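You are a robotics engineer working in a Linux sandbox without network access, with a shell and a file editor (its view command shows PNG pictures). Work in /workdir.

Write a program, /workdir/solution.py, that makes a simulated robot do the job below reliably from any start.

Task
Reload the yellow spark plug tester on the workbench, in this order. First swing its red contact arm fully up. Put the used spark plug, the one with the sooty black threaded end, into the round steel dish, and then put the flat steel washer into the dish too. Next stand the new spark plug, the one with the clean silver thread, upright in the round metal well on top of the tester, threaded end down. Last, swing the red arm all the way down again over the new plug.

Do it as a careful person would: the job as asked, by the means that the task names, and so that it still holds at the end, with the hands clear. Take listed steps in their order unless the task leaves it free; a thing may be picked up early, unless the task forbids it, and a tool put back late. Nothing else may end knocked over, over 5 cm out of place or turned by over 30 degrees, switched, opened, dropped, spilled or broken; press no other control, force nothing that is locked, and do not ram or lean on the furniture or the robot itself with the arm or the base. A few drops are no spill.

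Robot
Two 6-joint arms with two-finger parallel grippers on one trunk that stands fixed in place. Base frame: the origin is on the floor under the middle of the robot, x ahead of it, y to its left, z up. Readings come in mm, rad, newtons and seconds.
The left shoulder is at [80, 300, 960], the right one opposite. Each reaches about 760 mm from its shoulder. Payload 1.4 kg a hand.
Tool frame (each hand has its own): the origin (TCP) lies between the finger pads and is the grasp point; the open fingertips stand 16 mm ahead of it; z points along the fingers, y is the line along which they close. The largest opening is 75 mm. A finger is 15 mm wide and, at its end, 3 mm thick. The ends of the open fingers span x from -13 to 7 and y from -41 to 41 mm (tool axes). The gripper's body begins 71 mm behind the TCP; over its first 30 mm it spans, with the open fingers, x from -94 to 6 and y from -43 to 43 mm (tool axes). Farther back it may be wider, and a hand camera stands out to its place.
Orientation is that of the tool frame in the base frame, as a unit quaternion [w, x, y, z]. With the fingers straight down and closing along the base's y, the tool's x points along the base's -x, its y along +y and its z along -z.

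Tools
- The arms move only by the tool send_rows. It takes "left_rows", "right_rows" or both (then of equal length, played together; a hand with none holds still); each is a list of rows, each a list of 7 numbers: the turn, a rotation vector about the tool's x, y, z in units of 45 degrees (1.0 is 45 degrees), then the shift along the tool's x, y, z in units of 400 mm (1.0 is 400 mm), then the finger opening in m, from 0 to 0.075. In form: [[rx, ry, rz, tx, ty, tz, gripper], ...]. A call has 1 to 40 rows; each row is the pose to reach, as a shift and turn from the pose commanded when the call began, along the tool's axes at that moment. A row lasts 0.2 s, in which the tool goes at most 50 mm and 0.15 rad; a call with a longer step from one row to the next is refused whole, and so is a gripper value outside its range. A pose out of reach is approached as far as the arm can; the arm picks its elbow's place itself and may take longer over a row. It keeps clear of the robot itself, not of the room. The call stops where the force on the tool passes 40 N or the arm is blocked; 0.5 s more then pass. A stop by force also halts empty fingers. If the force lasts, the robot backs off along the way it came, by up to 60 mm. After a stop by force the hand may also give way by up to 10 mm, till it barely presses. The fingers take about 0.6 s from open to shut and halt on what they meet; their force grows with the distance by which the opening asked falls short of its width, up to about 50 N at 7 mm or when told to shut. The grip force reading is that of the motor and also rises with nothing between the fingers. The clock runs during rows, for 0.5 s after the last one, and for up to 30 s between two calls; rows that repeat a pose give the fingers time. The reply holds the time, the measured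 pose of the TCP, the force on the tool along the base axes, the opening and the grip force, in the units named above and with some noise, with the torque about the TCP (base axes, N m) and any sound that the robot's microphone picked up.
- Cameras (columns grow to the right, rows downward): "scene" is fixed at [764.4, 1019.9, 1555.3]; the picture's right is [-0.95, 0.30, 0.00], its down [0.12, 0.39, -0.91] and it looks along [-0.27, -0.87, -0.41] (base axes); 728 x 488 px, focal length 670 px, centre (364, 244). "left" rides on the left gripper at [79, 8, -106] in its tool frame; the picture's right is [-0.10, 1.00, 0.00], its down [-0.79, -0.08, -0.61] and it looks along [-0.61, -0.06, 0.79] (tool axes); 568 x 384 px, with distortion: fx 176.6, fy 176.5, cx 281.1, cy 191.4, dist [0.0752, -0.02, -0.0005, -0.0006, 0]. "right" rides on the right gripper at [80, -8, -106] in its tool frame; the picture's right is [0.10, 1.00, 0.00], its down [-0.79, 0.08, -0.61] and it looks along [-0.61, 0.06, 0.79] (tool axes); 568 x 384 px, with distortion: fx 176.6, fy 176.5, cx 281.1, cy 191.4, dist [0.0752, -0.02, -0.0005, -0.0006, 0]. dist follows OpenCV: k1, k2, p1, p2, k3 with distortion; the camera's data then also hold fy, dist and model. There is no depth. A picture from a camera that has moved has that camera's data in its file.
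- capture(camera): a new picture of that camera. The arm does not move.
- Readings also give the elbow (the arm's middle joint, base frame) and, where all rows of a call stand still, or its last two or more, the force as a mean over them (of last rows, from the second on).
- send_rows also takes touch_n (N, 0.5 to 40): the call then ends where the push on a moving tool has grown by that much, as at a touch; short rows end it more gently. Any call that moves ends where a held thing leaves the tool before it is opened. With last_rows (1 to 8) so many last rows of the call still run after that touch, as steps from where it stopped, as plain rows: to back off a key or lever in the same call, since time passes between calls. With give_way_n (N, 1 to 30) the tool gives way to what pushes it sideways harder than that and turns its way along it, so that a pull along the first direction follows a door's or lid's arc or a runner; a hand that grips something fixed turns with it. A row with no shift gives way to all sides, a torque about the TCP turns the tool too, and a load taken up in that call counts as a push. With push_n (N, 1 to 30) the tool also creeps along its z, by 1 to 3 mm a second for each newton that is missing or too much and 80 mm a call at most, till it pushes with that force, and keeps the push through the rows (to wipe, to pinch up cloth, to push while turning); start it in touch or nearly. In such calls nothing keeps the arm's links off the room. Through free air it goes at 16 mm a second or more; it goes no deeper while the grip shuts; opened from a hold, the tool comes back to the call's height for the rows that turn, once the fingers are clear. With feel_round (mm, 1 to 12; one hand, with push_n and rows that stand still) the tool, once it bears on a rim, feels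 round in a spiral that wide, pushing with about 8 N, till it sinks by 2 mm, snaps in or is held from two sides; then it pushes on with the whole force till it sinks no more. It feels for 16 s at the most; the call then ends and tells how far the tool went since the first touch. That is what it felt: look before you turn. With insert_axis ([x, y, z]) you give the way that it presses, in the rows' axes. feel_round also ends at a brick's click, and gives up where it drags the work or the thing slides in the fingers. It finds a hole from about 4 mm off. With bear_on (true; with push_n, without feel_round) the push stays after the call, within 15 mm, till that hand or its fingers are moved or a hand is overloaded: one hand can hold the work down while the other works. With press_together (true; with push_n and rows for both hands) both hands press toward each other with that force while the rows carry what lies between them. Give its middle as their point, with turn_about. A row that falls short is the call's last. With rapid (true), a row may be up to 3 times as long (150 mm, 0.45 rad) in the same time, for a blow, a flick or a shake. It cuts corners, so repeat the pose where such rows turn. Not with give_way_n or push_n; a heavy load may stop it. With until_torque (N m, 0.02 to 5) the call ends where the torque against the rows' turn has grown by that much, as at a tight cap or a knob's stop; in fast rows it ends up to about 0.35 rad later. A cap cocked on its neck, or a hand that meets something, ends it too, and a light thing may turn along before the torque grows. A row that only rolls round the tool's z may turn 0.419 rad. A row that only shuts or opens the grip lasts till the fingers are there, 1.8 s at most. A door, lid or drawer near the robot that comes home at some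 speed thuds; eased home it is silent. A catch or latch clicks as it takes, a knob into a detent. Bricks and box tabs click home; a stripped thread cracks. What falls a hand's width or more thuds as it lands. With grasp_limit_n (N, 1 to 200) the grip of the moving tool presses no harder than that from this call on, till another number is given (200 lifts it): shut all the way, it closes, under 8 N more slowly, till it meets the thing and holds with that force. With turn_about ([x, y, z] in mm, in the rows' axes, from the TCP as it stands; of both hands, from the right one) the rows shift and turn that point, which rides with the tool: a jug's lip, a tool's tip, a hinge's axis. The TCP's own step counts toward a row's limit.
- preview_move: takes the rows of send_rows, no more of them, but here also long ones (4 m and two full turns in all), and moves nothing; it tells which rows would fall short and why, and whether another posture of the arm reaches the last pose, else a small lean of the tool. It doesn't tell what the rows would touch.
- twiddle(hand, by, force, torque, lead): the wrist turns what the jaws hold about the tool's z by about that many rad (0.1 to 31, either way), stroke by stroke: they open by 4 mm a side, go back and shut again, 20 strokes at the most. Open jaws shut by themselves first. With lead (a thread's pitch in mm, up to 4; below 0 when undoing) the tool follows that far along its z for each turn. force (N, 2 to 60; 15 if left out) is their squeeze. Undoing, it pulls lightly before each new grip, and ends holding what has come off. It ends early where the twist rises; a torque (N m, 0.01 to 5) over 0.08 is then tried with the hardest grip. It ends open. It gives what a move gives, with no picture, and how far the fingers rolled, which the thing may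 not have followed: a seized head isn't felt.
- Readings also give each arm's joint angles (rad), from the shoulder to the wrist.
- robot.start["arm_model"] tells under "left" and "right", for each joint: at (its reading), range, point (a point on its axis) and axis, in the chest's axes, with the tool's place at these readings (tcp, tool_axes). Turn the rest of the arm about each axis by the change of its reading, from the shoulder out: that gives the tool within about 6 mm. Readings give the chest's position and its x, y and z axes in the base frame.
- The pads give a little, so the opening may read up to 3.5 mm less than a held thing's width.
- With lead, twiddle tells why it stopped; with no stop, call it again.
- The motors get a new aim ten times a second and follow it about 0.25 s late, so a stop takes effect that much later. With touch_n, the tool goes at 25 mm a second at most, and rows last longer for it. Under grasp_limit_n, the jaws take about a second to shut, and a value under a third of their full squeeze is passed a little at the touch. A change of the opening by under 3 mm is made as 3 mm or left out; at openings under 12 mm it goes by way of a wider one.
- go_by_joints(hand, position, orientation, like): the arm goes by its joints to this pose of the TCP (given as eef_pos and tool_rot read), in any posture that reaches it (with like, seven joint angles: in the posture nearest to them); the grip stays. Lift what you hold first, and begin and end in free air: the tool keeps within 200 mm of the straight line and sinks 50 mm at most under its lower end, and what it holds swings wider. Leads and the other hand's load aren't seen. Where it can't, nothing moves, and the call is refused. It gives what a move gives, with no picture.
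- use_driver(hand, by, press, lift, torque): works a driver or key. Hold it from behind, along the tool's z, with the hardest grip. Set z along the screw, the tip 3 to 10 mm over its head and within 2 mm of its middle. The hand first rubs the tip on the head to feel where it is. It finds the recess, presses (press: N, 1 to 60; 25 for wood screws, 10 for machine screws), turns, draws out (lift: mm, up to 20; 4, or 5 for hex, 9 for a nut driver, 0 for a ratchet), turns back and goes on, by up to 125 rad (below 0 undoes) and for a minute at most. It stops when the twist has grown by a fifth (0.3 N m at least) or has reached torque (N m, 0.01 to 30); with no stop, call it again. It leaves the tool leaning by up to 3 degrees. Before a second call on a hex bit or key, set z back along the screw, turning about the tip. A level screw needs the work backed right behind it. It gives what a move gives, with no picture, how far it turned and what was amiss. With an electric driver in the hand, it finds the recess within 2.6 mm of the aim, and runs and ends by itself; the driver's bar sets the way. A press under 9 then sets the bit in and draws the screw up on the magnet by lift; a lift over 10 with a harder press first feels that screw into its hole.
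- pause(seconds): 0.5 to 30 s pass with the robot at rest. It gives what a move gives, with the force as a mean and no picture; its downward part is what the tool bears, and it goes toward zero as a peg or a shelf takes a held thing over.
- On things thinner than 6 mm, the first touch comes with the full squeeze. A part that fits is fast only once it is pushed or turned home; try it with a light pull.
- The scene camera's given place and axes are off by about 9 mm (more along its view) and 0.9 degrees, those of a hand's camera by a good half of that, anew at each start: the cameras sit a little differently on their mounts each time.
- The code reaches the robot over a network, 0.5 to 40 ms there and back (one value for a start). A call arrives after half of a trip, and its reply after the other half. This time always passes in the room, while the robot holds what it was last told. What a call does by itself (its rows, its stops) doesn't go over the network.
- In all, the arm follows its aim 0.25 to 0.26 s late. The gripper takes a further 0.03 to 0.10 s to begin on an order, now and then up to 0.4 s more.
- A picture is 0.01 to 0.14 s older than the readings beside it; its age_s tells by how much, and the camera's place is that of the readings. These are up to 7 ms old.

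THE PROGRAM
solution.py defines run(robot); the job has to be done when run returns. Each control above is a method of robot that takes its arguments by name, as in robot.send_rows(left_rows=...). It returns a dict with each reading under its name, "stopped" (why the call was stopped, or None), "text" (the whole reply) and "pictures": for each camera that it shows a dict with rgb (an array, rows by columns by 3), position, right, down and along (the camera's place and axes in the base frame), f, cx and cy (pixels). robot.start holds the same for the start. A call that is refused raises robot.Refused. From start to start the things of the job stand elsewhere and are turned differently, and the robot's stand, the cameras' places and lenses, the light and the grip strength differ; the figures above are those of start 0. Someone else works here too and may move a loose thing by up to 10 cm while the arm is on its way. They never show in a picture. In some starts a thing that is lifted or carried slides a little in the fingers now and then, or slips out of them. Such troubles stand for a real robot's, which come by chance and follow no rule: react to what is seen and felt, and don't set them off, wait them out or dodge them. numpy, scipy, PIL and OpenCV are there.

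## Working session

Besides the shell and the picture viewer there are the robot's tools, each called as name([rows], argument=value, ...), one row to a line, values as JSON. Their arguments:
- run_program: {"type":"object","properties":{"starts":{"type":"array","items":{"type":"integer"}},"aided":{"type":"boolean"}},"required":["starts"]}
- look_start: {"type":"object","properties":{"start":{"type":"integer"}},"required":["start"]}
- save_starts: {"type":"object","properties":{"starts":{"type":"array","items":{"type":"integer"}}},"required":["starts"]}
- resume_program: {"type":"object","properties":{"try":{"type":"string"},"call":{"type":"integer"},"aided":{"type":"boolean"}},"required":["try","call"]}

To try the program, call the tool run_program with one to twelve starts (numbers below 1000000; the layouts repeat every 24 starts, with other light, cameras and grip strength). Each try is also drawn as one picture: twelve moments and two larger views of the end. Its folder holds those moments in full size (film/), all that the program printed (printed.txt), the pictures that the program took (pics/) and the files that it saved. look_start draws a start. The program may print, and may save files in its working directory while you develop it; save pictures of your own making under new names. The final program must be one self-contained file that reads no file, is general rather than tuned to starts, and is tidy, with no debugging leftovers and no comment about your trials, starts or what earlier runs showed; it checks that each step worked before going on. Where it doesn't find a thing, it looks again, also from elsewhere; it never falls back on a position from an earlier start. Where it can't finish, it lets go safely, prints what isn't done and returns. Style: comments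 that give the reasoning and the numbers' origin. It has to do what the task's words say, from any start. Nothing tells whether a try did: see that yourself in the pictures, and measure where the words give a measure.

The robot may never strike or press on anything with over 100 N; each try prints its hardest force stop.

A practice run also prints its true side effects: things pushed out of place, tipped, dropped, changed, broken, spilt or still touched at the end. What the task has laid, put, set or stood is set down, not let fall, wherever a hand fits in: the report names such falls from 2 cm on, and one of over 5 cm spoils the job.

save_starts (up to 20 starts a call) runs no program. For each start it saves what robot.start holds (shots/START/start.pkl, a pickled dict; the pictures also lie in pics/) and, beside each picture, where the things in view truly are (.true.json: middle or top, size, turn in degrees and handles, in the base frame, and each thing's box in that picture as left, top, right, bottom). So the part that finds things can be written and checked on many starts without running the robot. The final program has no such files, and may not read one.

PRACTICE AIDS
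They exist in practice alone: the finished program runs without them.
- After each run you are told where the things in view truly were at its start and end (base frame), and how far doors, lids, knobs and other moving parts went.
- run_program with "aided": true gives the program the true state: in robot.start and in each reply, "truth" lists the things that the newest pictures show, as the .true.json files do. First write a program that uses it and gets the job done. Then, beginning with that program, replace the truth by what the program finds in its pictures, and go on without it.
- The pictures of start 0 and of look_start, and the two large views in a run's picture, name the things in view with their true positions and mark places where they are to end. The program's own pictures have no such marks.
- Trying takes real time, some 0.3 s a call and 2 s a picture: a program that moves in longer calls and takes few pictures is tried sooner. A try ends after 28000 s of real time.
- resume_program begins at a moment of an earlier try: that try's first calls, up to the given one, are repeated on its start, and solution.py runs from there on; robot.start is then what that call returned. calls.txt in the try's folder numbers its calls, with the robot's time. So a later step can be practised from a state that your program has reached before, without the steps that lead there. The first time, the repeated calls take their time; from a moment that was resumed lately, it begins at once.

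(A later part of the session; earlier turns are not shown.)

```bash
cd /workdir && wc -l src/*.py tools/*.py && cat src/p1_base.py src/p2_view.py
```

```text
  115 src/p1_base.py
  226 src/p2_view.py
  196 src/p3_arm.py
   81 src/p4_things.py
   11 tools/crop.py
   36 tools/dev.py
   20 tools/e1.py
   22 tools/e2.py
   15 tools/e3.py
   24 tools/e4.py
   81 tools/e5.py
   33 tools/explib.py
   48 tools/fing.py
  134 tools/fit0.py
   39 tools/gen3.py
   49 tools/kin.py
   12 tools/mont.py
   24 tools/ortho.py
    1 tools/poses3.py
   22 tools/reach.py
   55 tools/reg.py
   41 tools/reg2.py
   11 tools/summ.py
   15 tools/v2.py
   19 tools/v3.py
   14 tools/v4.py
   21 tools/v5.py
 1365 total
"""Reload the spark plug tester.

The arms' readings are off by a centimetre and some degrees, while the plug's hexagon has about
1 mm of room in the well. So the tester, whose shape is known, serves as a calibration target:
each hand picture that shows it improves a model of that arm's errors, and the fingers in the
same pictures show how the camera sits on the hand. All places are given in the base frame as
tied to the tester, in mm and rad. Loose things are found anew right before they are taken.
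"""
import cv2
import numpy as np
from scipy.spatial.transform import Rotation

DEG = np.pi / 180
EYE = np.eye(3)
UP = EYE[2]

# ---- Shapes of the things, measured in rectified pictures --------------------------------------
BENCH = 900.0               # height of the tester's foot; a deviation ends up in the arms' models
# Tester frame: origin under its middle, x along the case towards the well, y towards the post.
CASE = np.array([70.0, 55.0, 30.0])         # half sizes
CASE_ROUNDING = 5.0
CASE_TOP = BENCH + 60.0
DISPLAY_X, DISPLAY_Y, DISPLAY_Z = (-52.4, 22.1), -55.75, (13.6, 36.9)
POST_MIDDLE, POST = np.array([35.0, 46.5, 99.0]), np.array([8.4, 6.1, 40.0])
KEY, KEY_RADIUS = np.array([-35.0, 0.0, 62.0]), 12.0
WELL = np.array([35.0, 10.0, 60.0])         # middle of its floor
WELL_DEPTH, WELL_RADIUS = 26.0, 16.6        # outer radius; the bore's is 13
HINGE = np.array([35.0, 46.2, 134.3])
KNOB_ALONG, KNOB_ABOVE, KNOB_RADIUS = 66.0, 13.0, 7.0    # knob's middle, from the hinge
LEVER_DOWN, LEVER_UP = 0.0, 110 * DEG       # the stops of the red contact arm ("lever" below)
# A plug's sections: from, to (from its middle towards the thread), radius.
THREAD, SHELL, HEXAGON = (23.5, 33.5, 6.8), (14.3, 23.5, 9.7), (5.0, 14.3, 11.4)
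CERAMIC, CONE, TERMINAL = (-20.0, 5.0, 6.5), (-24.0, -20.0, 4.5), (-33.5, -24.0, 2.5)
PLUG_SECTIONS = (TERMINAL, CONE, CERAMIC, HEXAGON, SHELL, THREAD)
PLUG_HALF = 33.5
PLUG_LYING = 10.5                           # height of the axis when it lies on its hexagon
WASHER_RADIUS, WASHER_HOLE, WASHER_THICK = 12.0, 6.5, 2.8
DISH_RADIUS, DISH_FLOOR_RADIUS, DISH_HEIGHT, DISH_FLOOR = 74.0, 60.0, 41.0, BENCH + 3.0

# ---- Shape of the hand (tool frame), from its own pictures and from touching the bench ---------
# A finger is a flat triangle. Outline of its pad (x, z), from the straight edge on the camera's
# side round the tip to the sloping back edge, and its thickness along z.
PAD = np.array([[6.5, -50], [6.5, 16.3], [-2.5, 16.3], [-4.3, 14], [-16.7, 4], [-25.8, -6],
                [-33.9, -16], [-42.4, -26]])
FINGER_Z = np.array([-40, -34, -26, -18, -12, -7, 0, 7, 14.0])
FINGER_THICK = np.array([19.3, 16.8, 13.5, 10.2, 7.7, 6.7, 5.5, 4.25, 3.0])
TIP_THICK = 2.7


class Failed(Exception):
    """A step didn't work out; the message says why."""


# ---- Geometry; most functions take stacks of vectors or matrices -------------------------------
def norm(v):
    return np.linalg.norm(v, axis=-1)


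def unit(v):
    v = np.asarray(v, float)
    return v / np.maximum(norm(v), 1e-9)[..., None]


def turn(vector):
    """Rotation matrix of a rotation vector."""
    vector = np.asarray(vector, float)
    return Rotation.from_rotvec(vector.reshape(-1, 3)).as_matrix().reshape(vector.shape + (3,))


def turn_vector(matrix):
    return Rotation.from_matrix(matrix.reshape(-1, 3, 3)).as_rotvec().reshape(matrix.shape[:-1])


def flip(matrix):
    return np.swapaxes(matrix, -1, -2)


def apply(matrix, vector):
    return (matrix @ np.asarray(vector, float)[..., None])[..., 0]


def heading(angle):
    """Level unit vector at this angle from x."""
    return np.stack([np.cos(angle), np.sin(angle), np.zeros(np.shape(angle))], -1)


def times(amounts, vector):
    return np.asarray(amounts, float)[..., None] * vector


def tool_axes(azimuth, tilt, roll=0.0):
    """Fingers leaning by tilt from straight down towards azimuth; the camera below at roll 0."""
    return turn(times(azimuth, UP)) @ turn(times(np.pi - tilt, EYE[1])) @ turn(times(roll, UP))


def combinations(*values):
    return [grid.ravel() for grid in np.meshgrid(*values, indexing="ij")]


def level_grid(middle, half, step, height):
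    """Points of a level rectangle, shaped (x, y, 3)."""
    xs, ys = (m + np.arange(-h, h + step / 2, step) for m, h in zip(middle, half))
    return np.stack(np.meshgrid(xs, ys, [height], indexing="ij"), -1)[:, :, 0]


def box_distance(beyond):
    """Signed distance from a box or cylinder, given how far a point is beyond each face."""
    return norm(np.maximum(beyond, 0)) + np.minimum(beyond.max(-1), 0)


def rod_distance(points, a, b):
    share = np.clip((points - a) @ (b - a) / ((b - a) @ (b - a)), 0, 1)
    return norm(points - a - times(share, b - a))


# ---- Pictures ----------------------------------------------------------------------------------
YELLOW, DARK = 0, 1     # layers of View.contrast


class View:
    """A picture with its camera's pose. Colours are taken relative to the bench's wood, which
    cancels the light and the camera's colour cast."""

    def __init__(self, picture, place, axes):
        self.rgb = np.asarray(picture["rgb"], np.float32)
        self.focal = np.array([picture["f"], picture.get("fy", picture["f"])])
        self.centre = np.array([picture["cx"], picture["cy"]]) - 0.5     # to pixel middles
        self.lens = np.array(picture.get("dist", np.zeros(5)), float)[:4]
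        self.place, self.axes = place, axes
        self.unhidden = np.ones(self.rgb.shape[:2], np.uint8)

    def project(self, points, place=None, axes=None):
        local = (points - (self.place if place is None else place)) @ (
            self.axes if axes is None else axes)
        flat = local[..., :2] / np.maximum(local[..., 2:], 1e-3)
        # The lens's polynomial folds back beyond the picture's corners, so it is held there.
        x, y = np.clip(flat[..., 0], -2, 2), np.clip(flat[..., 1], -2, 2)
        r2 = np.minimum(x * x + y * y, 4.3)
        k1, k2, p1, p2 = self.lens
        skew = np.stack([2 * p1 * x * y + p2 * (r2 + 2 * x * x),
                         2 * p2 * x * y + p1 * (r2 + 2 * y * y)], -1)
        return self.centre + self.focal * (times(1 + k1 * r2 + k2 * r2 * r2, flat) + skew)

    def pixel_size(self, point):
        return norm(point - self.place) / self.focal[0]

    def hide(self, corners):
        """Leave out what lies behind the convex body with these corners."""
        hull = cv2.convexHull(np.clip(self.project(corners), -3000, 3000).astype(np.int32))
        cv2.fillConvexPoly(self.unhidden, hull, 0)
        cv2.polylines(self.unhidden, [hull], True, 0, 4)

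    def shows(self, pixels):
        return sample(self.unhidden, pixels) > 0

    def in_frame(self, pixels, margin=4):
        return ((pixels > margin) & (pixels < np.array(self.rgb.shape[1::-1]) - margin)).all(-1)

    def wood_colour(self):
        """Median colour of the bench within the arms' reach, most of which is bare."""
        pixels = self.project(level_grid((600, 0), (100, 330), 8, BENCH))
        return np.median(sample(self.rgb, pixels)[self.shows(pixels)], axis=0)

    def develop(self, wood):
        self.colour = cv2.GaussianBlur(self.rgb / wood, (0, 0), 0.6)
        red, green, blue = cv2.split(self.colour)
        self.contrast = np.dstack([red - blue, -red])
        self.light = np.log((red + green + blue) / 3 + 0.05)
        # Greyness is 0 for wood, also in knots and shadows, 0.18 for steel and ceramic and -0.5
        # for the tester's paint. Redness is 0.1 for that paint and 0.5 for the lever.
        self.grey = (blue - red) / (blue + red + 0.04)
        self.red = (red - green) / (red + green + 0.1)


def sample(image, pixels):
    """The image's values at these pixels; 0 outside of it."""
    flat = np.clip(pixels.reshape(-1, 2), -9, 9999).astype(np.float32)
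    rows = np.pad(flat, ((0, -len(flat) % 1024), (0, 0))).reshape(-1, 1024, 2)
    values = cv2.remap(image, rows, None, cv2.INTER_LINEAR)
    return values.reshape((-1,) + image.shape[2:])[:len(flat)].reshape(
        pixels.shape[:-1] + image.shape[2:])


class Outline:
    """Points on a body's edges, each with the edge's direction, the way out of the body and
    the contrast layer that falls on that way."""

    def __init__(self):
        self.points, self.along, self.out = (np.zeros((0, 3)) for _ in range(3))
        self.layer = np.zeros(0, int)

    def add_line(self, a, b, count, out, layer):
        a, b = np.asarray(a, float), np.asarray(b, float)
        self.points = np.r_[self.points, a + times((np.arange(count) + 0.5) / count, b - a)]
        self.along = np.r_[self.along, np.tile(unit(b - a), (count, 1))]
        self.out = np.r_[self.out, np.tile(out, (count, 1))]
        self.layer = np.r_[self.layer, [layer] * count]

    def add_box(self, middle, half, rounding, eye, counts, layer):
        """The silhouette of a box with rounded edges; counts are the points per x, y, z edge."""
        inner = EYE * (half - rounding)
        for i in np.flatnonzero(counts):
            for one, other in zip(*combinations([1, -1], [1, -1])):
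                u, v = one * inner[i - 1], other * inner[i - 2]
                for out in grazing(middle + u + v, EYE[i], rounding, eye):
                    if out @ u >= 0 and out @ v >= 0:
                        on = middle + u + v + rounding * out
                        self.add_line(on - inner[i], on + inner[i], counts[i], out, layer)

    def moved(self, place, axes):
        self.points = place + self.points @ axes.T
        self.along, self.out = self.along @ axes.T, self.out @ axes.T
        return self

    def drawn(self, view, place=None, axes=None):
        """Pixels of the points and the outward normals of their edges in the picture."""
        pixels, along, out = view.project(
            np.stack([self.points, self.points + self.along, self.points + self.out]), place, axes)
        normals = unit(along - pixels)[:, ::-1] * [1, -1]
        return pixels, times(np.sign(((out - pixels) * normals).sum(1)), normals)


def grazing(point, axis, radius, eye):
    """The two normals of a cylinder at which the eye's rays graze it."""
    towards = eye - point - axis * ((eye - point) @ axis)
    cosine = min(radius / max(norm(towards), 1e-6), 0.99)
    side = np.sqrt(1 - cosine ** 2) * np.cross(axis, unit(towards))
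    return cosine * unit(towards) + side, cosine * unit(towards) - side


def find_edges(view, pixels, normals, layer, reach):
    """Offset (px) along each normal to the steepest fall of its layer, and the size of that."""
    steps = np.arange(-reach - 1.5, reach + 1.6, 0.5)
    lines = pixels[:, None] + steps[:, None] * normals[:, None]
    each = np.arange(len(pixels))
    across = (normals[:, ::-1] * [1, -1])[:, None]
    profile = sum(sample(view.contrast, lines + k * across)[each, :, layer] for k in (-1, 0, 1))
    fall, steps = (profile[:, :-4] - profile[:, 4:]) / 3, steps[3:-3]
    before, here, after = fall[:, :-2], fall[:, 1:-1], fall[:, 2:]
    peaks = here * (here >= before) * (here >= after) * np.exp(-0.5 * (steps / reach) ** 2)
    best = peaks.argmax(1)
    before, here, after = before[each, best], here[each, best], after[each, best]
    between = np.clip((after - before) / np.maximum(2 * here - before - after, 1e-6), -1, 1)
    return steps[best] + between / 4, here


def pose_change(place, axes, from_place, from_axes):
    """Shift and turn (6 numbers, in the outer frame) that lead from one pose to another."""
    return np.concatenate([place - from_place, turn_vector(axes @ flip(from_axes))], -1)


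def search_camera(view, outline, place, axes, span, rolls):
    """Coarse camera pose: of a grid, span mm each way, the one with most contrast on the edges."""
    smooth = cv2.GaussianBlur(view.contrast, (0, 0), 2)
    slopes = [cv2.Sobel(smooth, -1, *order) / 8 for order in ((1, 0), (0, 1))]
    normals = outline.drawn(view, place, axes)[1]
    ahead = unit(outline.points.mean(0) - place)
    side = unit(np.cross(ahead, UP))
    a, b, c = combinations(np.linspace(-1, 1, 23), np.linspace(-1, 1, 23), [-0.4, 0, 0.4])
    places = place + span * (times(a, side) + times(b, np.cross(ahead, side)) + times(c, ahead))
    each = np.arange(len(normals))
    found = []
    for rolled in turn(times(rolls, ahead)) @ axes:
        pixels = view.project(outline.points, places[:, None], rolled)
        fall = -sum(sample(slope, pixels)[:, each, outline.layer] * normals[:, k]
                    for k, slope in enumerate(slopes))
        scores = np.clip(fall, 0, 0.06).sum(1)
        found.append((scores.max(), places[scores.argmax()], rolled))
    return max(found, key=lambda f: f[0])[1:]


def fit_camera(view, outline_from, guess, prior, spread, usable):
    """Refine a camera pose so that an outline lies on the picture's edges. prior is the pose
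    expected, spread its covariance. Gives the pose, what the edges alone tell about it (matrix
    and vector of the normal equations) and the number and share of the points that fit."""
    place, axes = guess
    firmness = np.linalg.inv(spread)
    for reach in (6, 4, 3, 2, 2, 2):
        outline = outline_from(place)
        pixels, normals = outline.drawn(view, place, axes)
        offsets, falls = find_edges(view, pixels, normals, outline.layer, reach)
        offsets += np.where(outline.layer == YELLOW, 0.19, -0.08)   # blur shifts the edges so
        counted = usable(pixels)
        nudged = [view.project(outline.points, place + 1e-4 * e, axes) for e in EYE]
        nudged += [view.project(outline.points, place, turn(1e-4 * e) @ axes) for e in EYE]
        slopes = ((np.array(nudged) - pixels) * normals).sum(-1) * counted / 1e-4
        pull, step = firmness @ pose_change(place, axes, *prior), np.zeros(6)
        for _ in range(4):
            misses = (offsets - step @ slopes) / (0.3 * reach)
            weights = counted * np.clip((falls - 0.06) / 0.12, 0, 1) / (1 + misses ** 2) ** 2
            # Edges scatter by 0.15 px, but neighbours err alike, so each counts as 0.5 px.
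            weighted = slopes * weights / 0.5 ** 2
            matrix, vector = weighted @ slopes.T, weighted @ offsets
            step = np.linalg.solve(matrix + firmness, vector - pull)
        place, axes = place + step[:3], turn(step[3:]) @ axes
    fitting = weights.sum()
    return (place, axes, matrix, vector - matrix @ step), fitting, fitting / max(counted.sum(), 1)


def finger_outline(opening):
    """The fingers' edges that the hand's camera sees against the background."""
    outline = Outline()
    for side in (1, -1):
        outer = np.c_[6 + 0.0045 * (16 - FINGER_Z), side * (opening / 2 + FINGER_THICK), FINGER_Z]
        x, z = PAD[3:].T
        back = np.c_[x, side * (opening / 2 + 0.46 - 0.049 * z), z]     # the pads toe in a little
        for edge, out in ((outer, side), (back, -side)):
            for a, b in zip(edge, edge[1:]):
                outline.add_line(a, b, 3, out * EYE[1], DARK)
        tip = np.array([6, side * (opening / 2 + 1), 15.5])
        outline.add_line(tip - 0.1 * EYE[1], tip + 0.1 * EYE[1], 3, unit([1, 0, 1]), DARK)
    return outline


def hand_shadows(opening):
    """Corners of convex bodies that cover the gripper in its own camera's picture."""
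    half = opening / 2
    bodies = [[(x, y, z) for x in (-94, 8) for y in (-46, 46) for z in (-58, -100)],
              [(x, y, z) for x in (-60, -12) for y in (-32, 32) for z in (-90, -150)]]
    stations = [(16, -3, 2.7), (-12, -31, 7.7), (-42, -62, 21), (-64, -94, 27)]  # z, back, thick
    for side in (1, -1):
        for pair in zip(stations, stations[1:]):
            bodies.append([(x, side * y, z) for z, back, thick in pair
                           for x, y in ((6.5, half), (6.5, half + thick), (back, half))])
    return [np.array(body, float) for body in bodies]


def hand_spheres(opening):
    """Spheres (x, y, z, radius) that stand for the hand when its way is planned."""
    half = opening / 2
    finger = [(5, 1.4, 14.8, 1.5), (-1.5, 1.4, 14.8, 1.5), (4, 2.3, 6, 2.5), (-11, 2.3, 5, 2.5),
              (3, 3.3, -4, 3.5), (-21, 3, -5, 3.5), (2, 5, -15, 5), (-29, 4, -17, 5),
              (0, 8, -28, 8), (-42, 6, -33, 7), (-3, 14, -47, 13), (-45, 14, -52, 12),
              (-84, 12, -56, 11)]
    spheres = [(x, side * (half + y), z, r) for x, y, z, r in finger for side in (1, -1)]
    spheres += [(x, y, -72, 14) for x in (-83, -44, -5) for y in (-33, 0, 33)]      # body
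    spheres += [(-44, 0, -105, 31), (-44, 0, -140, 31), (-44, 0, -180, 40), (-105, 0, -166, 40)]
    spheres += [(25, 0, -119, 10), (55, 0, -117, 12), (85, 0, -114, 22)]            # camera
    return np.array(spheres, float)
```

```bash
cd /workdir && cat src/p3_arm.py src/p4_things.py tools/e5.py tools/dev.py
```

```text
# ---- The arms ----------------------------------------------------------------------------------
# From robot.start["arm_model"], with the arm stretched upwards: the axis of each of the six
# joints and the link that follows it. Both arms use the right one's sense of turning here.
JOINT_AXES = EYE[[2, 1, 1, 1, 0, 2]]
LINKS = np.array([[20, 0, 0], [0, 0, 264], [-60, 0, 245], [0, 0, 74], [0, 0, 0], [44, 0, 166.3]])
UPPER_ARM, FOREARM, FOREARM_BEND = 264.0, np.hypot(60, 245), np.arctan2(60, 245)
# The ranges of the joints; the elbow is kept from stretching, where it would lose a direction.
JOINT_LOW = np.array([-1.5, -1.0, FOREARM_BEND + 0.16, -1.535, -1.45, -2.059])
JOINT_HIGH = np.array([1.5, 2.0, 3.0, 1.535, 1.45, 2.059])
# Friction stops each joint this far short of its command; by the gears' play, the link stays
# a little more behind. Both were measured over many poses.
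STICKING = np.array([0.27, 0.7, 0.65, 0.52, 0.47, 0.44]) * DEG
PLAY = np.array([0.15, 0.04, 0.01, 0.01, 0.04, 0.05]) * DEG
# The unknown errors of an arm, and how large each is apt to be.
BASE_SHIFT, BASE_TURN, ZEROS, SAG, MOUNT_SHIFT, MOUNT_TURN = (
    slice(0, 3), slice(3, 6), slice(6, 12), slice(12, 15), slice(15, 18), slice(18, 21))
ERROR_SIZES = np.r_[15, 25, 12, np.array([0.8, 0.8, 2.5, 0.1, 0.4, 0.3, 2.8, 1.4, 2.2]) * DEG,
                    np.array([0.08, 0.3, 0.12]) * DEG, 6, 6, 6, np.full(3, 0.35 * DEG)]


def forward(joints):
    """Tool pose from the foot of the arm (its first axis, at the shoulder's height)."""
    place, axes = 0.0, EYE
    for i, link in enumerate(LINKS):
        axes = axes @ turn(times(joints[..., i], JOINT_AXES[i]))
        place = place + axes @ link
    return place, axes


def inverse(place, axes):
    """Joints for a tool pose; beyond reach, the elbow's comes out below its range. The last two
    axes meet in a point in the arm's upright plane, which leaves a two-link problem."""
    wrist = place - axes @ LINKS[5]
    azimuth = np.arctan2(wrist[..., 1], wrist[..., 0])
    local = turn(times(-azimuth, UP)) @ axes
    pitch = np.arctan2(local[..., 0, 2], local[..., 2, 2]) % (2 * np.pi)
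    out = norm(wrist[..., :2]) - LINKS[0, 0] - LINKS[3, 2] * np.sin(pitch)
    up = wrist[..., 2] - LINKS[3, 2] * np.cos(pitch)
    cosine = (out ** 2 + up ** 2 - UPPER_ARM ** 2 - FOREARM ** 2) / (2 * UPPER_ARM * FOREARM)
    bend = np.arccos(np.clip(cosine, -1, 1))
    shoulder = np.arctan2(out, up) - np.arctan2(FOREARM * np.sin(bend),
                                                UPPER_ARM + FOREARM * np.cos(bend))
    elbow = bend + FOREARM_BEND
    return np.stack([azimuth, shoulder, elbow, pitch - shoulder - elbow,
                     -np.arcsin(np.clip(local[..., 1, 2], -1, 1)),
                     np.arctan2(local[..., 1, 0], local[..., 1, 1])], -1)


def joint_room(joints):
    """Least distance of a joint from its limits. The nearly stretched elbow turns far for a
    small step of the hand, so its distance counts a quarter."""
    return np.minimum((joints - JOINT_LOW) * [1, 1, 0.25, 1, 1, 1], JOINT_HIGH - joints).min(-1)


class Arm:
    """One arm: its readings, the model of their errors, and moves to true poses."""

    def __init__(self, robot, name):
        self.robot, self.name = robot, name
        self.side = 1 if name == "left" else -1
        self.foot = np.array([60.0, 300.0 * self.side, 960.0])
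        self.errors = np.zeros(len(ERROR_SIZES))
        self.covariance = np.diag(ERROR_SIZES ** 2)
        self.sightings = []         # fitted camera poses, from which the errors are estimated
        self.sense = np.zeros(6)    # side of the friction band at which each joint rests, -1 to 1
        self.droop = np.zeros(6)    # command less reading, without the friction's part
        self.held = None            # the thing in the fingers, with its pose in the tool frame
        self.wood = None
        self.read(robot.start)
        self.command, self.aim = self.joints.copy(), self.joints.copy()
        self.asked_opening = min(self.opening, 75.0)
        picture = robot.start["pictures"][name]
        place, axes = forward(self.joints)
        camera = np.array([picture["right"], picture["down"], picture["along"]]).T
        self.given_mount = ((picture["position"] - self.foot - place) @ axes,
                            axes.T @ turn(turn_vector(camera)))

    def read(self, reply):
        """Take over a reply. The joint angles are coarser than the pose, which refines them."""
        q = np.array(reply[self.name + "_joint angles"])
        joints = np.r_[-self.side * q[0], q[1], q[3], q[4], -self.side * (q[5:] - [np.pi / 2, 0])]
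        place = reply[self.name + "_eef_pos"] - self.foot
        axes = Rotation.from_quat(np.roll(reply[self.name + "_tool_rot"], -1)).as_matrix()
        noise = np.repeat([0.1, 1e-3], 3)
        slopes = pose_change(*forward(joints + 7e-4 * np.eye(6)), *forward(joints)) / noise
        miss = pose_change(place, axes, *forward(joints)) / noise
        self.joints = joints + 7e-4 * np.linalg.solve(slopes @ slopes.T + np.eye(6), slopes @ miss)
        self.opening = reply[self.name + "_gripper_width"]
        self.force = np.array(reply[self.name + "_force"])

    # -- From readings to true poses and back
    def deflection(self, joints, errors):
        """Link angles less motor angles: wrong zeros, and sag that grows with gravity's lever."""
        pitch = joints[..., 1:4].sum(-1)
        zero = np.zeros_like(pitch)
        reach = 2.6 * np.sin(joints[..., 1]) - 1.5
        lean = np.tanh(5 * np.sin(joints[..., 4]) * np.cos(pitch))
        loads = np.stack([zero, reach, zero, np.sin(pitch), lean, zero], -1)
        sag = errors[..., SAG] + np.array([0.16, 0.25, 0.18]) * DEG
        return errors[..., ZEROS] + loads * sag[..., [0, 0, 0, 1, 2, 2]]

    def pose_at(self, joints, errors=None):
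        errors = self.errors if errors is None else errors
        place, axes = forward(joints + self.deflection(joints, errors))
        base = turn(errors[..., BASE_TURN])
        return self.foot + errors[..., BASE_SHIFT] + apply(base, place), base @ axes

    def joints_for(self, place, axes):
        base = turn(self.errors[BASE_TURN])
        joints = inverse((place - self.foot - self.errors[BASE_SHIFT]) @ base, base.T @ axes)
        return joints - self.deflection(joints - self.errors[ZEROS], self.errors)

    @property
    def links(self):
        """The present joint angles behind the gears' play."""
        return self.joints - PLAY * self.sense

    @property
    def pose(self):
        return self.pose_at(self.links)

    def camera_pose(self, joints, errors):
        """The camera's true pose at these joints; with None for them, in the tool frame."""
        place = self.given_mount[0] + errors[..., MOUNT_SHIFT]
        axes = turn(errors[..., MOUNT_TURN]) @ self.given_mount[1]
        if joints is None:
            return place, axes
        tool_place, tool = self.pose_at(joints, errors)
        return tool_place + apply(tool, place), tool @ axes

    def camera_slopes(self, joints):
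        """The camera's pose and how it changes with each of the errors."""
        pose, steps = self.camera_pose(joints, self.errors), 1e-3 * ERROR_SIZES
        return pose, pose_change(*self.camera_pose(joints, self.errors + np.diag(steps)),
                                 *pose).T / steps

    def learn(self, joints, fit):
        """Add a fitted camera pose and estimate the errors anew from all of them."""
        self.sightings.append((joints, fit))
        for _ in range(2):
            total, pull = np.diag(ERROR_SIZES ** -2), -self.errors / ERROR_SIZES ** 2
            for at, (place, axes, matrix, vector) in self.sightings:
                pose, slopes = self.camera_slopes(at)
                # What the model leaves out limits how much one picture can tell.
                soften = slopes.T @ np.linalg.inv(np.eye(6) + matrix @ UNMODELLED)
                total += soften @ matrix @ slopes
                pull += soften @ (matrix @ pose_change(place, axes, *pose) + vector)
            self.covariance = np.linalg.inv(total)
            self.errors = self.errors + self.covariance @ pull

    # -- Moving
    def follow(self, path, openings=None, touching=False, **options):
        """Go through these joint angles, one row each. Every joint is commanded as far beyond
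        its aim as friction and play will hold it back. Gives the reason of a stop, or None."""
        path = np.atleast_2d(path)
        openings = np.broadcast_to(self.asked_opening if openings is None else openings, len(path))
        for first in range(0, len(path), 40):
            start_place, start_axes = forward(self.command)
            rows = []
            for aim, opening in zip(path[first:first + 40], openings[first:]):
                self.sense = np.clip(self.sense + (aim - self.aim) / (0.03 * DEG), -1, 1)
                self.aim, self.asked_opening = aim, float(np.clip(opening, 0, 75))
                self.command = np.clip(aim + self.droop + (STICKING + PLAY) * self.sense,
                                       JOINT_LOW - [0, 0, 0.08, 0, 0, 0], JOINT_HIGH)
                place, axes = forward(self.command)
                rows.append(np.r_[turn_vector(start_axes.T @ axes) / (45 * DEG),
                                  (place - start_place) @ start_axes / 400,
                                  self.asked_opening / 1000].tolist())
            reply = self.robot.send_rows(**{self.name + "_rows": rows}, **options)
            self.read(reply)
            if reply["stopped"]:
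                self.command, self.aim = self.joints + self.droop, self.joints.copy()
                return reply["stopped"]
            if not touching:
                self.droop = self.command - self.joints - STICKING * self.sense
        return None

    def line_to(self, place, axes, step):
        """Joint angles along a straight way from the last aim, step mm a row."""
        start_place, start_axes = self.pose_at(self.aim)
        change = pose_change(place, axes, start_place, start_axes)
        count = int(max(norm(change[:3]) / step, norm(change[3:]) / 0.1)) + 1
        shares = np.arange(1, count + 1)[:, None] / count
        path = self.joints_for(start_place + shares * change[:3],
                               turn(shares * change[3:]) @ start_axes)
        if joint_room(path).min() < -0.03:
            raise Failed(f"a pose is out of the {self.name} arm's reach")
        return path

    def set_opening(self, opening, **options):
        return self.follow([self.aim] * 2, opening, touching=True, **options)


UNMODELLED = np.diag(np.repeat([0.45, 0.08 * DEG], 3) ** 2)


# ---- The things on the bench -------------------------------------------------------------------
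class Tester:
    def __init__(self, place, yaw):
        self.place, self.axes = place, turn(yaw * UP)
        self.lever = LEVER_DOWN

    def world(self, local):
        return self.place + local @ self.axes.T

    def local(self, points):
        return (points - self.place) @ self.axes

    def outline(self, eye):
        eye = self.local(eye)
        outline = Outline()
        outline.add_box(CASE * UP, CASE, CASE_ROUNDING, eye, (24, 18, 12), YELLOW)
        # Only the post's upper part: the well or a plug may hide the rest.
        outline.add_box(POST_MIDDLE + 7 * UP, POST - 22 * UP, 1.0, eye, (0, 0, 8), DARK)
        (x0, x1), y, (z0, z1) = DISPLAY_X, DISPLAY_Y, DISPLAY_Z
        if unit(eye - [(x0 + x1) / 2, y, z1])[1] < -0.25:
            for x, z, sign in ((x0, z0, -1), (x1, z1, 1)):
                outline.add_line((x0 + 1, y, z), (x1 - 1, y, z), 14, sign * UP, DARK)
                outline.add_line((x, y, z0 + 1), (x, y, z1 - 1), 6, sign * EYE[0], DARK)
        return outline.moved(self.place, self.axes)

    def on_lever(self, angle, along=KNOB_ALONG, above=KNOB_ABOVE):
        """A point that rides on the lever; by default the middle of its knob."""
        sine, cosine = np.sin(angle), np.cos(angle)
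        return self.world(HINGE + times(above * sine - along * cosine, EYE[1])
                          + times(above * cosine + along * sine, UP))

    def covers(self, points, margin=0.0):
        return (np.abs(self.local(points)[..., :2]) < CASE[:2] + margin).all(-1)

    def case_distance(self, points):
        return box_distance(np.abs(self.local(points) - CASE * UP) - CASE)

    def fittings_distance(self, points):
        """Distance from the post, the well and the test key."""
        local = self.local(points)
        distance = box_distance(np.abs(local - POST_MIDDLE) - POST - 4 * EYE[0])   # hinge pin
        for top, radius in ((WELL + WELL_DEPTH * UP, WELL_RADIUS), (KEY, KEY_RADIUS)):
            off = local - top
            distance = np.minimum(distance, box_distance(
                np.stack([norm(off[..., :2]) - radius, off[..., 2]], -1)))
        return distance

    def lever_distance(self, points):
        hinge, end, top = self.on_lever(self.lever, np.array([0, 1, 1]) * KNOB_ALONG,
                                        np.array([0, 0, KNOB_ABOVE + 6]))
        return np.minimum(rod_distance(points, hinge, end),
                          rod_distance(points, end, top)) - KNOB_RADIUS


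def find_tester(view):
    """Place and turn of the yellow case as an uncalibrated camera shows it, or None."""
    yellow = ((view.grey < -0.3) & (view.red < 0.3) & (view.light > -1.4)).astype(np.float32)
    grid = level_grid((650, 0), (250, 500), 5, BENCH + CASE[2])
    pixels = view.project(grid)
    share = cv2.GaussianBlur(sample(yellow, pixels) * view.shows(pixels), (0, 0), 9)
    if share.max() < 0.35:
        return None
    middle = grid[np.unravel_index(share.argmax(), share.shape)] - CASE[2] * UP
    pose = view.place, view.axes
    # Fitting moves the camera; turning the tester is the same as circling round it.
    circling = np.r_[np.cross(UP, view.place - middle), UP] * 10 * DEG
    spread = np.diag(np.repeat([20, 3 * DEG], 3) ** 2) + np.outer(circling, circling)
    found = []
    for yaw in np.arange(0, 360, 15) * DEG:
        tester = Tester(middle, yaw)
        guess = search_camera(view, tester.outline(view.place), *pose, 30, [0])
        fit, count, _ = fit_camera(view, tester.outline, guess, pose, spread, view.shows)
        found.append((count, yaw, fit))
    count, yaw, (place, axes, _, _) = max(found, key=lambda f: f[0])
    if count < 70:      # of about 160 points; a wrong turn lacks the display's and the post's
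        return None
    back = view.axes @ axes.T
    middle = view.place + back @ (middle - place)
    return Tester(np.r_[middle[:2], BENCH], yaw + turn_vector(back)[2])


class Job:
    def __init__(self, robot):
        self.robot = robot
        self.left, self.right = self.arms = Arm(robot, "left"), Arm(robot, "right")
        self.tester = None

    def look(self, arm):
        picture = self.robot.capture(camera=arm.name)["pictures"][arm.name]
        view = View(picture, *arm.camera_pose(arm.links, arm.errors))
        def mask():
            view.place, view.axes = arm.camera_pose(arm.links, arm.errors)
            view.unhidden[:] = 1
            place, axes = arm.pose
            for body in hand_shadows(arm.opening): view.hide(place + body @ axes.T)
        if arm.wood is None:
            mask(); arm.wood = view.wood_colour()
        view.develop(arm.wood)
        if arm.held is None and arm.opening > 25 and sum(at is None for at, _ in arm.sightings) < 6:
            self.sight(arm, view, None, lambda eye: finger_outline(arm.opening), view.in_frame)
        mask()
        if self.tester is None:
            self.tester = find_tester(view); dbg('tester', self.tester.place, turn_vector(self.tester.axes)/DEG)
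        self.sight(arm, view, arm.links, self.tester.outline, lambda p: view.shows(p) & view.in_frame(p))
        mask()
        return view

    def sight(self, arm, view, joints, outline_from, usable):
        pose, slopes = arm.camera_slopes(joints)
        spread = slopes @ arm.covariance @ slopes.T + 4 * UNMODELLED
        outline = outline_from(pose[0])
        lever = np.c_[EYE, np.cross(EYE, outline.points.mean(0) - pose[0]).T]
        doubt = np.sqrt(np.linalg.eigvalsh(lever @ spread @ lever.T)[-1])
        guess = pose
        if doubt > 2.5:
            guess = search_camera(view, outline, *pose, min(3 * doubt, 60), [0] if doubt < 8 else [-0.07, 0, 0.07])
        fit, count, share = fit_camera(view, outline_from, guess, pose, spread, usable)
        change = pose_change(*fit[:2], *pose)
        chi = change @ np.linalg.solve(spread, change)
        dbg('sight', arm.name, 'fingers' if joints is None else 'tester', 'doubt', doubt, 'n', count, share, 'chi', chi, lever @ change)
        if count > 25 and share > 0.4 and chi < 40:
            arm.learn(joints, fit)

def go(arm, p, R, g=None):
    q = arm.joints_for(np.array(p, float), R)
    assert joint_room(q) > -0.02, (p, q)
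    n = int(max(np.abs(q - arm.aim).sum() / 0.12, norm(arm.pose_at(arm.aim)[0] - p) / 35)) + 1
    return arm.follow(np.linspace(arm.aim, q, n + 1)[1:], g)
def err(arm, tag=''):
    e = pose_change(*arm.pose, *arm.pose_at(arm.aim)); dbg(tag, 'err', e[:3], e[3:] / DEG, 'dq', (arm.links - arm.aim) / DEG * 10, 'F', arm.force, arm.opening)
def run(robot):
    job = Job(robot); L, Rr = job.arms
    for a in job.arms:
        p, R = a.pose
        a.follow(a.line_to(p + [-20, 0, 125], tool_axes(0, 8 * DEG), 40))
    for a in job.arms:
        s = a.side
        go(a, [420, 220 * s, 1110], tool_axes(-20 * s * DEG, 30 * DEG), 30); job.look(a)
        go(a, [480, 160 * s, 1030], tool_axes(-20 * s * DEG, 22 * DEG, -25 * s * DEG), 75); job.look(a)
        go(a, [500, 180 * s, 1070], tool_axes(-35 * s * DEG, 35 * DEG, 40 * s * DEG), 30); job.look(a)
        go(a, [400, 220 * s, 1100], tool_axes(-25 * s * DEG, 40 * DEG), 30); job.look(a)
    T = job.tester
    az = turn_vector(T.axes)[2] + np.pi / 2
    def at(angle):
        R = tool_axes(az, np.interp(angle / DEG, [0, 110], [62, 82]) * DEG)
        return T.on_lever(angle) - R @ [-3, 0, 4], R
    p, R = at(-4 * DEG)
    go(L, p - 50 * R[:, 2], R, 36); job.look(L); err(L)
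    for k in range(3):
        L.follow(L.line_to(p - 30 * R[:, 2], R, 10)); err(L); job.look(L)
    for k in range(4):
        L.follow(L.line_to(p, R, 10)); err(L)
    job.look(L); job.look(Rr)
    L.set_opening(0, grasp_limit_n=20); err(L, 'grip')
    for ang in list(range(6, 127, 10)):
        L.follow(L.line_to(*at(ang * DEG), 5), touching=True); job.look(Rr); err(L, f"{ang} {robot.truth['tester contact arm']['now']}")
    L.follow(L.line_to(*at(110 * DEG), 5), touching=True)
    L.set_opening(36); robot.pause(seconds=2); job.look(Rr); err(L, f"open {robot.truth['tester contact arm']['now']}")
    L.set_opening(0)
    for ang in list(range(100, 30, -10)):
        L.follow(L.line_to(*at(ang * DEG), 5), touching=True); job.look(Rr); err(L, f"{ang} {robot.truth['tester contact arm']['now']}")
    L.set_opening(36); robot.pause(seconds=2); job.look(Rr); err(L, f"open {robot.truth['tester contact arm']['now']}")


# ---- development wrapper
import pickle as _pickle, time as _time
np.set_printoptions(precision=1, suppress=True, linewidth=220)
class _Log:
    def __init__(s, robot):
        s.r = robot; s.start = robot.start; s.Refused = robot.Refused; s.n = 0
        s.log = [('start', None, s.plain(robot.start))]; s.truth = {}; s.note(robot.start)
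    def plain(s, r): return {k: (v if k != 'pictures' else {c: dict(p) for c, p in v.items()}) for k, v in r.items()}
    def note(s, r):
        t = r.get('truth')
        if t:
            for e in (t['things'] if isinstance(t, dict) else t): s.truth[e['name']] = e
    def __getattr__(s, name):
        def call(**kw):
            r = getattr(s.r, name)(**kw); s.n += 1
            s.log.append((name, kw, s.plain(r))); s.note(r)
            if name == 'send_rows':
                s.last = r
                if r['stopped']: dbg('STOPPED', r['stopped'])
                for l in r['text'].split('\n'):
                    if 'sound' in l or 'heard' in l: dbg('SOUND', l)
            return r
        return call
_lines = []; LOG = None
def dbg(*a):
    _lines.append(f'[{LOG.n if LOG else 0}] ' + ' '.join(f'{v:.2f}' if isinstance(v, (float, np.floating)) else str(v) for v in a))
_run = run
def run(robot):
    global LOG
    LOG = _Log(robot); t = _time.process_time()
    try: _run(LOG)
    finally:
        dbg('cpu', _time.process_time() - t)
        _pickle.dump(LOG.log, open('log.pkl', 'wb')); open('dbg.txt', 'w').write('\n'.join(_lines) + '\n')
```

run_program(starts=[3,7], aided=true)

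```text
start 3: the program ran to its end; ended at 74 s after 81 calls; force stops 0; side effects: none; picture: runs/007_start3/film.png
truly, at the start (base frame, mm): tester contact arm middle [571.0, -15.0, 1035.0], turned to -4.0 degrees (shut 0.0, open 110.0); sooty spark plug middle [571.0, 40.0, 970.0], turned -180.0 degrees; parts dish middle [630.0, -223.0, 921.0], turned 17.0 degrees; washer middle [479.0, -187.0, 901.0], turned -176.0 degrees; new spark plug middle [596.0, 200.0, 910.0], turned 90.0 degrees; tester well top [571.0, -15.0, 959.0], turned 150.0 degrees; cleaner start key middle [634.0, 395.0, 944.0], slid to -0.0 (shut 0.0, open 2.0); test key middle [598.0, 50.0, 960.0], slid to -0.0 (shut 0.0, open 2.0); spark plug tester middle [580.0, 20.0, 968.0], turned -120.0 degrees; ultrasonic cleaner middle [723.0, 450.0, 975.0], turned -90.0 degrees; right workbench drawer middle [647.0, -29.0, 778.0], slid to 0.0 (shut 0.0, open 415.0); bench grinder wheels middle [760.0, -360.0, 1025.0], turned to 0.0 degrees (shut 0.0, open 180.0); cleaner lid middle [719.0, 450.0, 1054.0], turned to -0.0 degrees (shut 0.0, open 105.0); sanding block middle [540.0, 670.0, 915.0], turned -100.0 degrees
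truly, at the end (base frame, mm): tester contact arm middle [571.0, -15.0, 1035.0], turned to -4.0 degrees (shut 0.0, open 110.0); sooty spark plug middle [571.0, 40.0, 970.0], turned -180.0 degrees; parts dish middle [630.0, -223.0, 921.0], turned 17.0 degrees; washer middle [479.0, -187.0, 901.0], turned -176.0 degrees; new spark plug middle [596.0, 200.0, 910.0], turned 90.0 degrees; tester well top [571.0, -15.0, 959.0], turned 150.0 degrees; test key middle [598.0, 50.0, 960.0], slid to -0.0 (shut 0.0, open 2.0); spark plug tester middle [580.0, 20.0, 968.0], turned -120.0 degrees; oil measuring cup middle [800.0, 80.0, 943.0], turned 180.0 degrees; right workbench drawer middle [647.0, -29.0, 778.0], slid to 0.0 (shut 0.0, open 415.0); spark plug tester cord middle [863.0, -39.0, 927.0]; bench grinder switch middle [685.0, -360.0, 928.0], turned to -7.0 degrees (shut -7.0, open 7.0); bench grinder wheels middle [760.0, -360.0, 1025.0], turned to 0.0 degrees (shut 0.0, open 180.0); lid middle [920.0, 180.0, 1115.0], turned -90.0 degrees; gearbox oil bottle middle [920.0, 180.0, 1011.0], turned -90.0 degrees
truly, parts that move: tester contact arm turns from 0 (shut) to 110 (open) degrees: -4 at the start, -4 to 110 on the way, -4 at the end; cleaner start key slides from 0 (shut) to 2 (open) mm: -0 at the start, -0 to -0 on the way, -0 at the end; test key slides from 0 (shut) to 2 (open) mm: -0 at the start, -0 to -0 on the way, -0 at the end; right workbench drawer slides from 0 (shut) to 415 (open) mm: 0 at the start, 0 to 0 on the way, 0 at the end; bench grinder wheels turns from 0 (shut) to 180 (open) degrees: 0 at the start, 0 to 0 on the way, 0 at the end; cleaner lid turns from 0 (shut) to 105 (open) degrees: -0 at the start, -0 to -0 on the way, -0 at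 the end; bench grinder switch turns from -7 (shut) to 7 (open) degrees: -7 at the start, -7 to -7 on the way, -7 at the end

start 7: the program ran to its end; ended at 76 s after 81 calls; force stops 0; side effects: none; picture: runs/007_start7/film.png
truly, at the start (base frame, mm): tester contact arm middle [621.0, -15.0, 1035.0], turned to -4.0 degrees (shut 0.0, open 110.0); sooty spark plug middle [621.0, 40.0, 970.0], turned -180.0 degrees; parts dish middle [568.0, -285.0, 921.0], turned -106.0 degrees; washer middle [526.0, -108.0, 901.0], turned -147.0 degrees; new spark plug middle [646.0, 200.0, 910.0], turned 90.0 degrees; tester well top [621.0, -15.0, 959.0], turned 150.0 degrees; cleaner start key middle [684.0, 395.0, 944.0], slid to -0.0 (shut 0.0, open 2.0); bench grinder switch middle [735.0, -360.0, 928.0], turned to -7.0 degrees (shut -7.0, open 7.0); test key middle [648.0, 50.0, 960.0], slid to -0.0 (shut 0.0, open 2.0); spark plug tester middle [630.0, 20.0, 968.0], turned -120.0 degrees; ultrasonic cleaner middle [773.0, 450.0, 975.0], turned -90.0 degrees; sanding block middle [590.0, 670.0, 915.0], turned -100.0 degrees; right workbench drawer middle [697.0, -29.0, 778.0], slid to 0.0 (shut 0.0, open 415.0); cleaner lid middle [769.0, 450.0, 1054.0], turned to -0.0 degrees (shut 0.0, open 105.0); bench grinder wheels middle [810.0, -360.0, 1025.0], turned to 0.0 degrees (shut 0.0, open 180.0)
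truly, at the end (base frame, mm): tester contact arm middle [622.0, -16.0, 1035.0], turned to -4.0 degrees (shut 0.0, open 110.0); sooty spark plug middle [621.0, 40.0, 970.0], turned -180.0 degrees; parts dish middle [568.0, -285.0, 921.0], turned -106.0 degrees; washer middle [526.0, -108.0, 901.0], turned -147.0 degrees; new spark plug middle [646.0, 200.0, 910.0], turned 90.0 degrees; tester well top [622.0, -16.0, 959.0], turned 150.0 degrees; test key middle [648.0, 50.0, 960.0], slid to -0.0 (shut 0.0, open 2.0); spark plug tester middle [630.0, 20.0, 968.0], turned -120.0 degrees; oil measuring cup middle [850.0, 80.0, 943.0], turned 180.0 degrees; right workbench drawer middle [697.0, -29.0, 778.0], slid to 0.0 (shut 0.0, open 415.0); spark plug tester cord middle [913.0, -39.0, 926.0]; bench grinder switch middle [735.0, -360.0, 928.0], turned to -7.0 degrees (shut -7.0, open 7.0); bench grinder wheels middle [810.0, -360.0, 1025.0], turned to 0.0 degrees (shut 0.0, open 180.0); lid middle [970.0, 180.0, 1115.0], turned -90.0 degrees; gearbox oil bottle middle [970.0, 180.0, 1011.0], turned -90.0 degrees
truly, parts that move: tester contact arm turns from 0 (shut) to 110 (open) degrees: -4 at the start, -4 to 110 on the way, -4 at the end; cleaner start key slides from 0 (shut) to 2 (open) mm: -0 at the start, -0 to -0 on the way, -0 at the end; bench grinder switch turns from -7 (shut) to 7 (open) degrees: -7 at the start, -7 to -7 on the way, -7 at the end; test key slides from 0 (shut) to 2 (open) mm: -0 at the start, -0 to -0 on the way, -0 at the end; right workbench drawer slides from 0 (shut) to 415 (open) mm: 0 at the start, 0 to 0 on the way, 0 at the end; cleaner lid turns from 0 (shut) to 105 (open) degrees: -0 at the start, -0 to -0 on the way,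 -0 at the end; bench grinder wheels turns from 0 (shut) to 180 (open) degrees: 0 at the start, 0 to 0 on the way, 0 at the end
```

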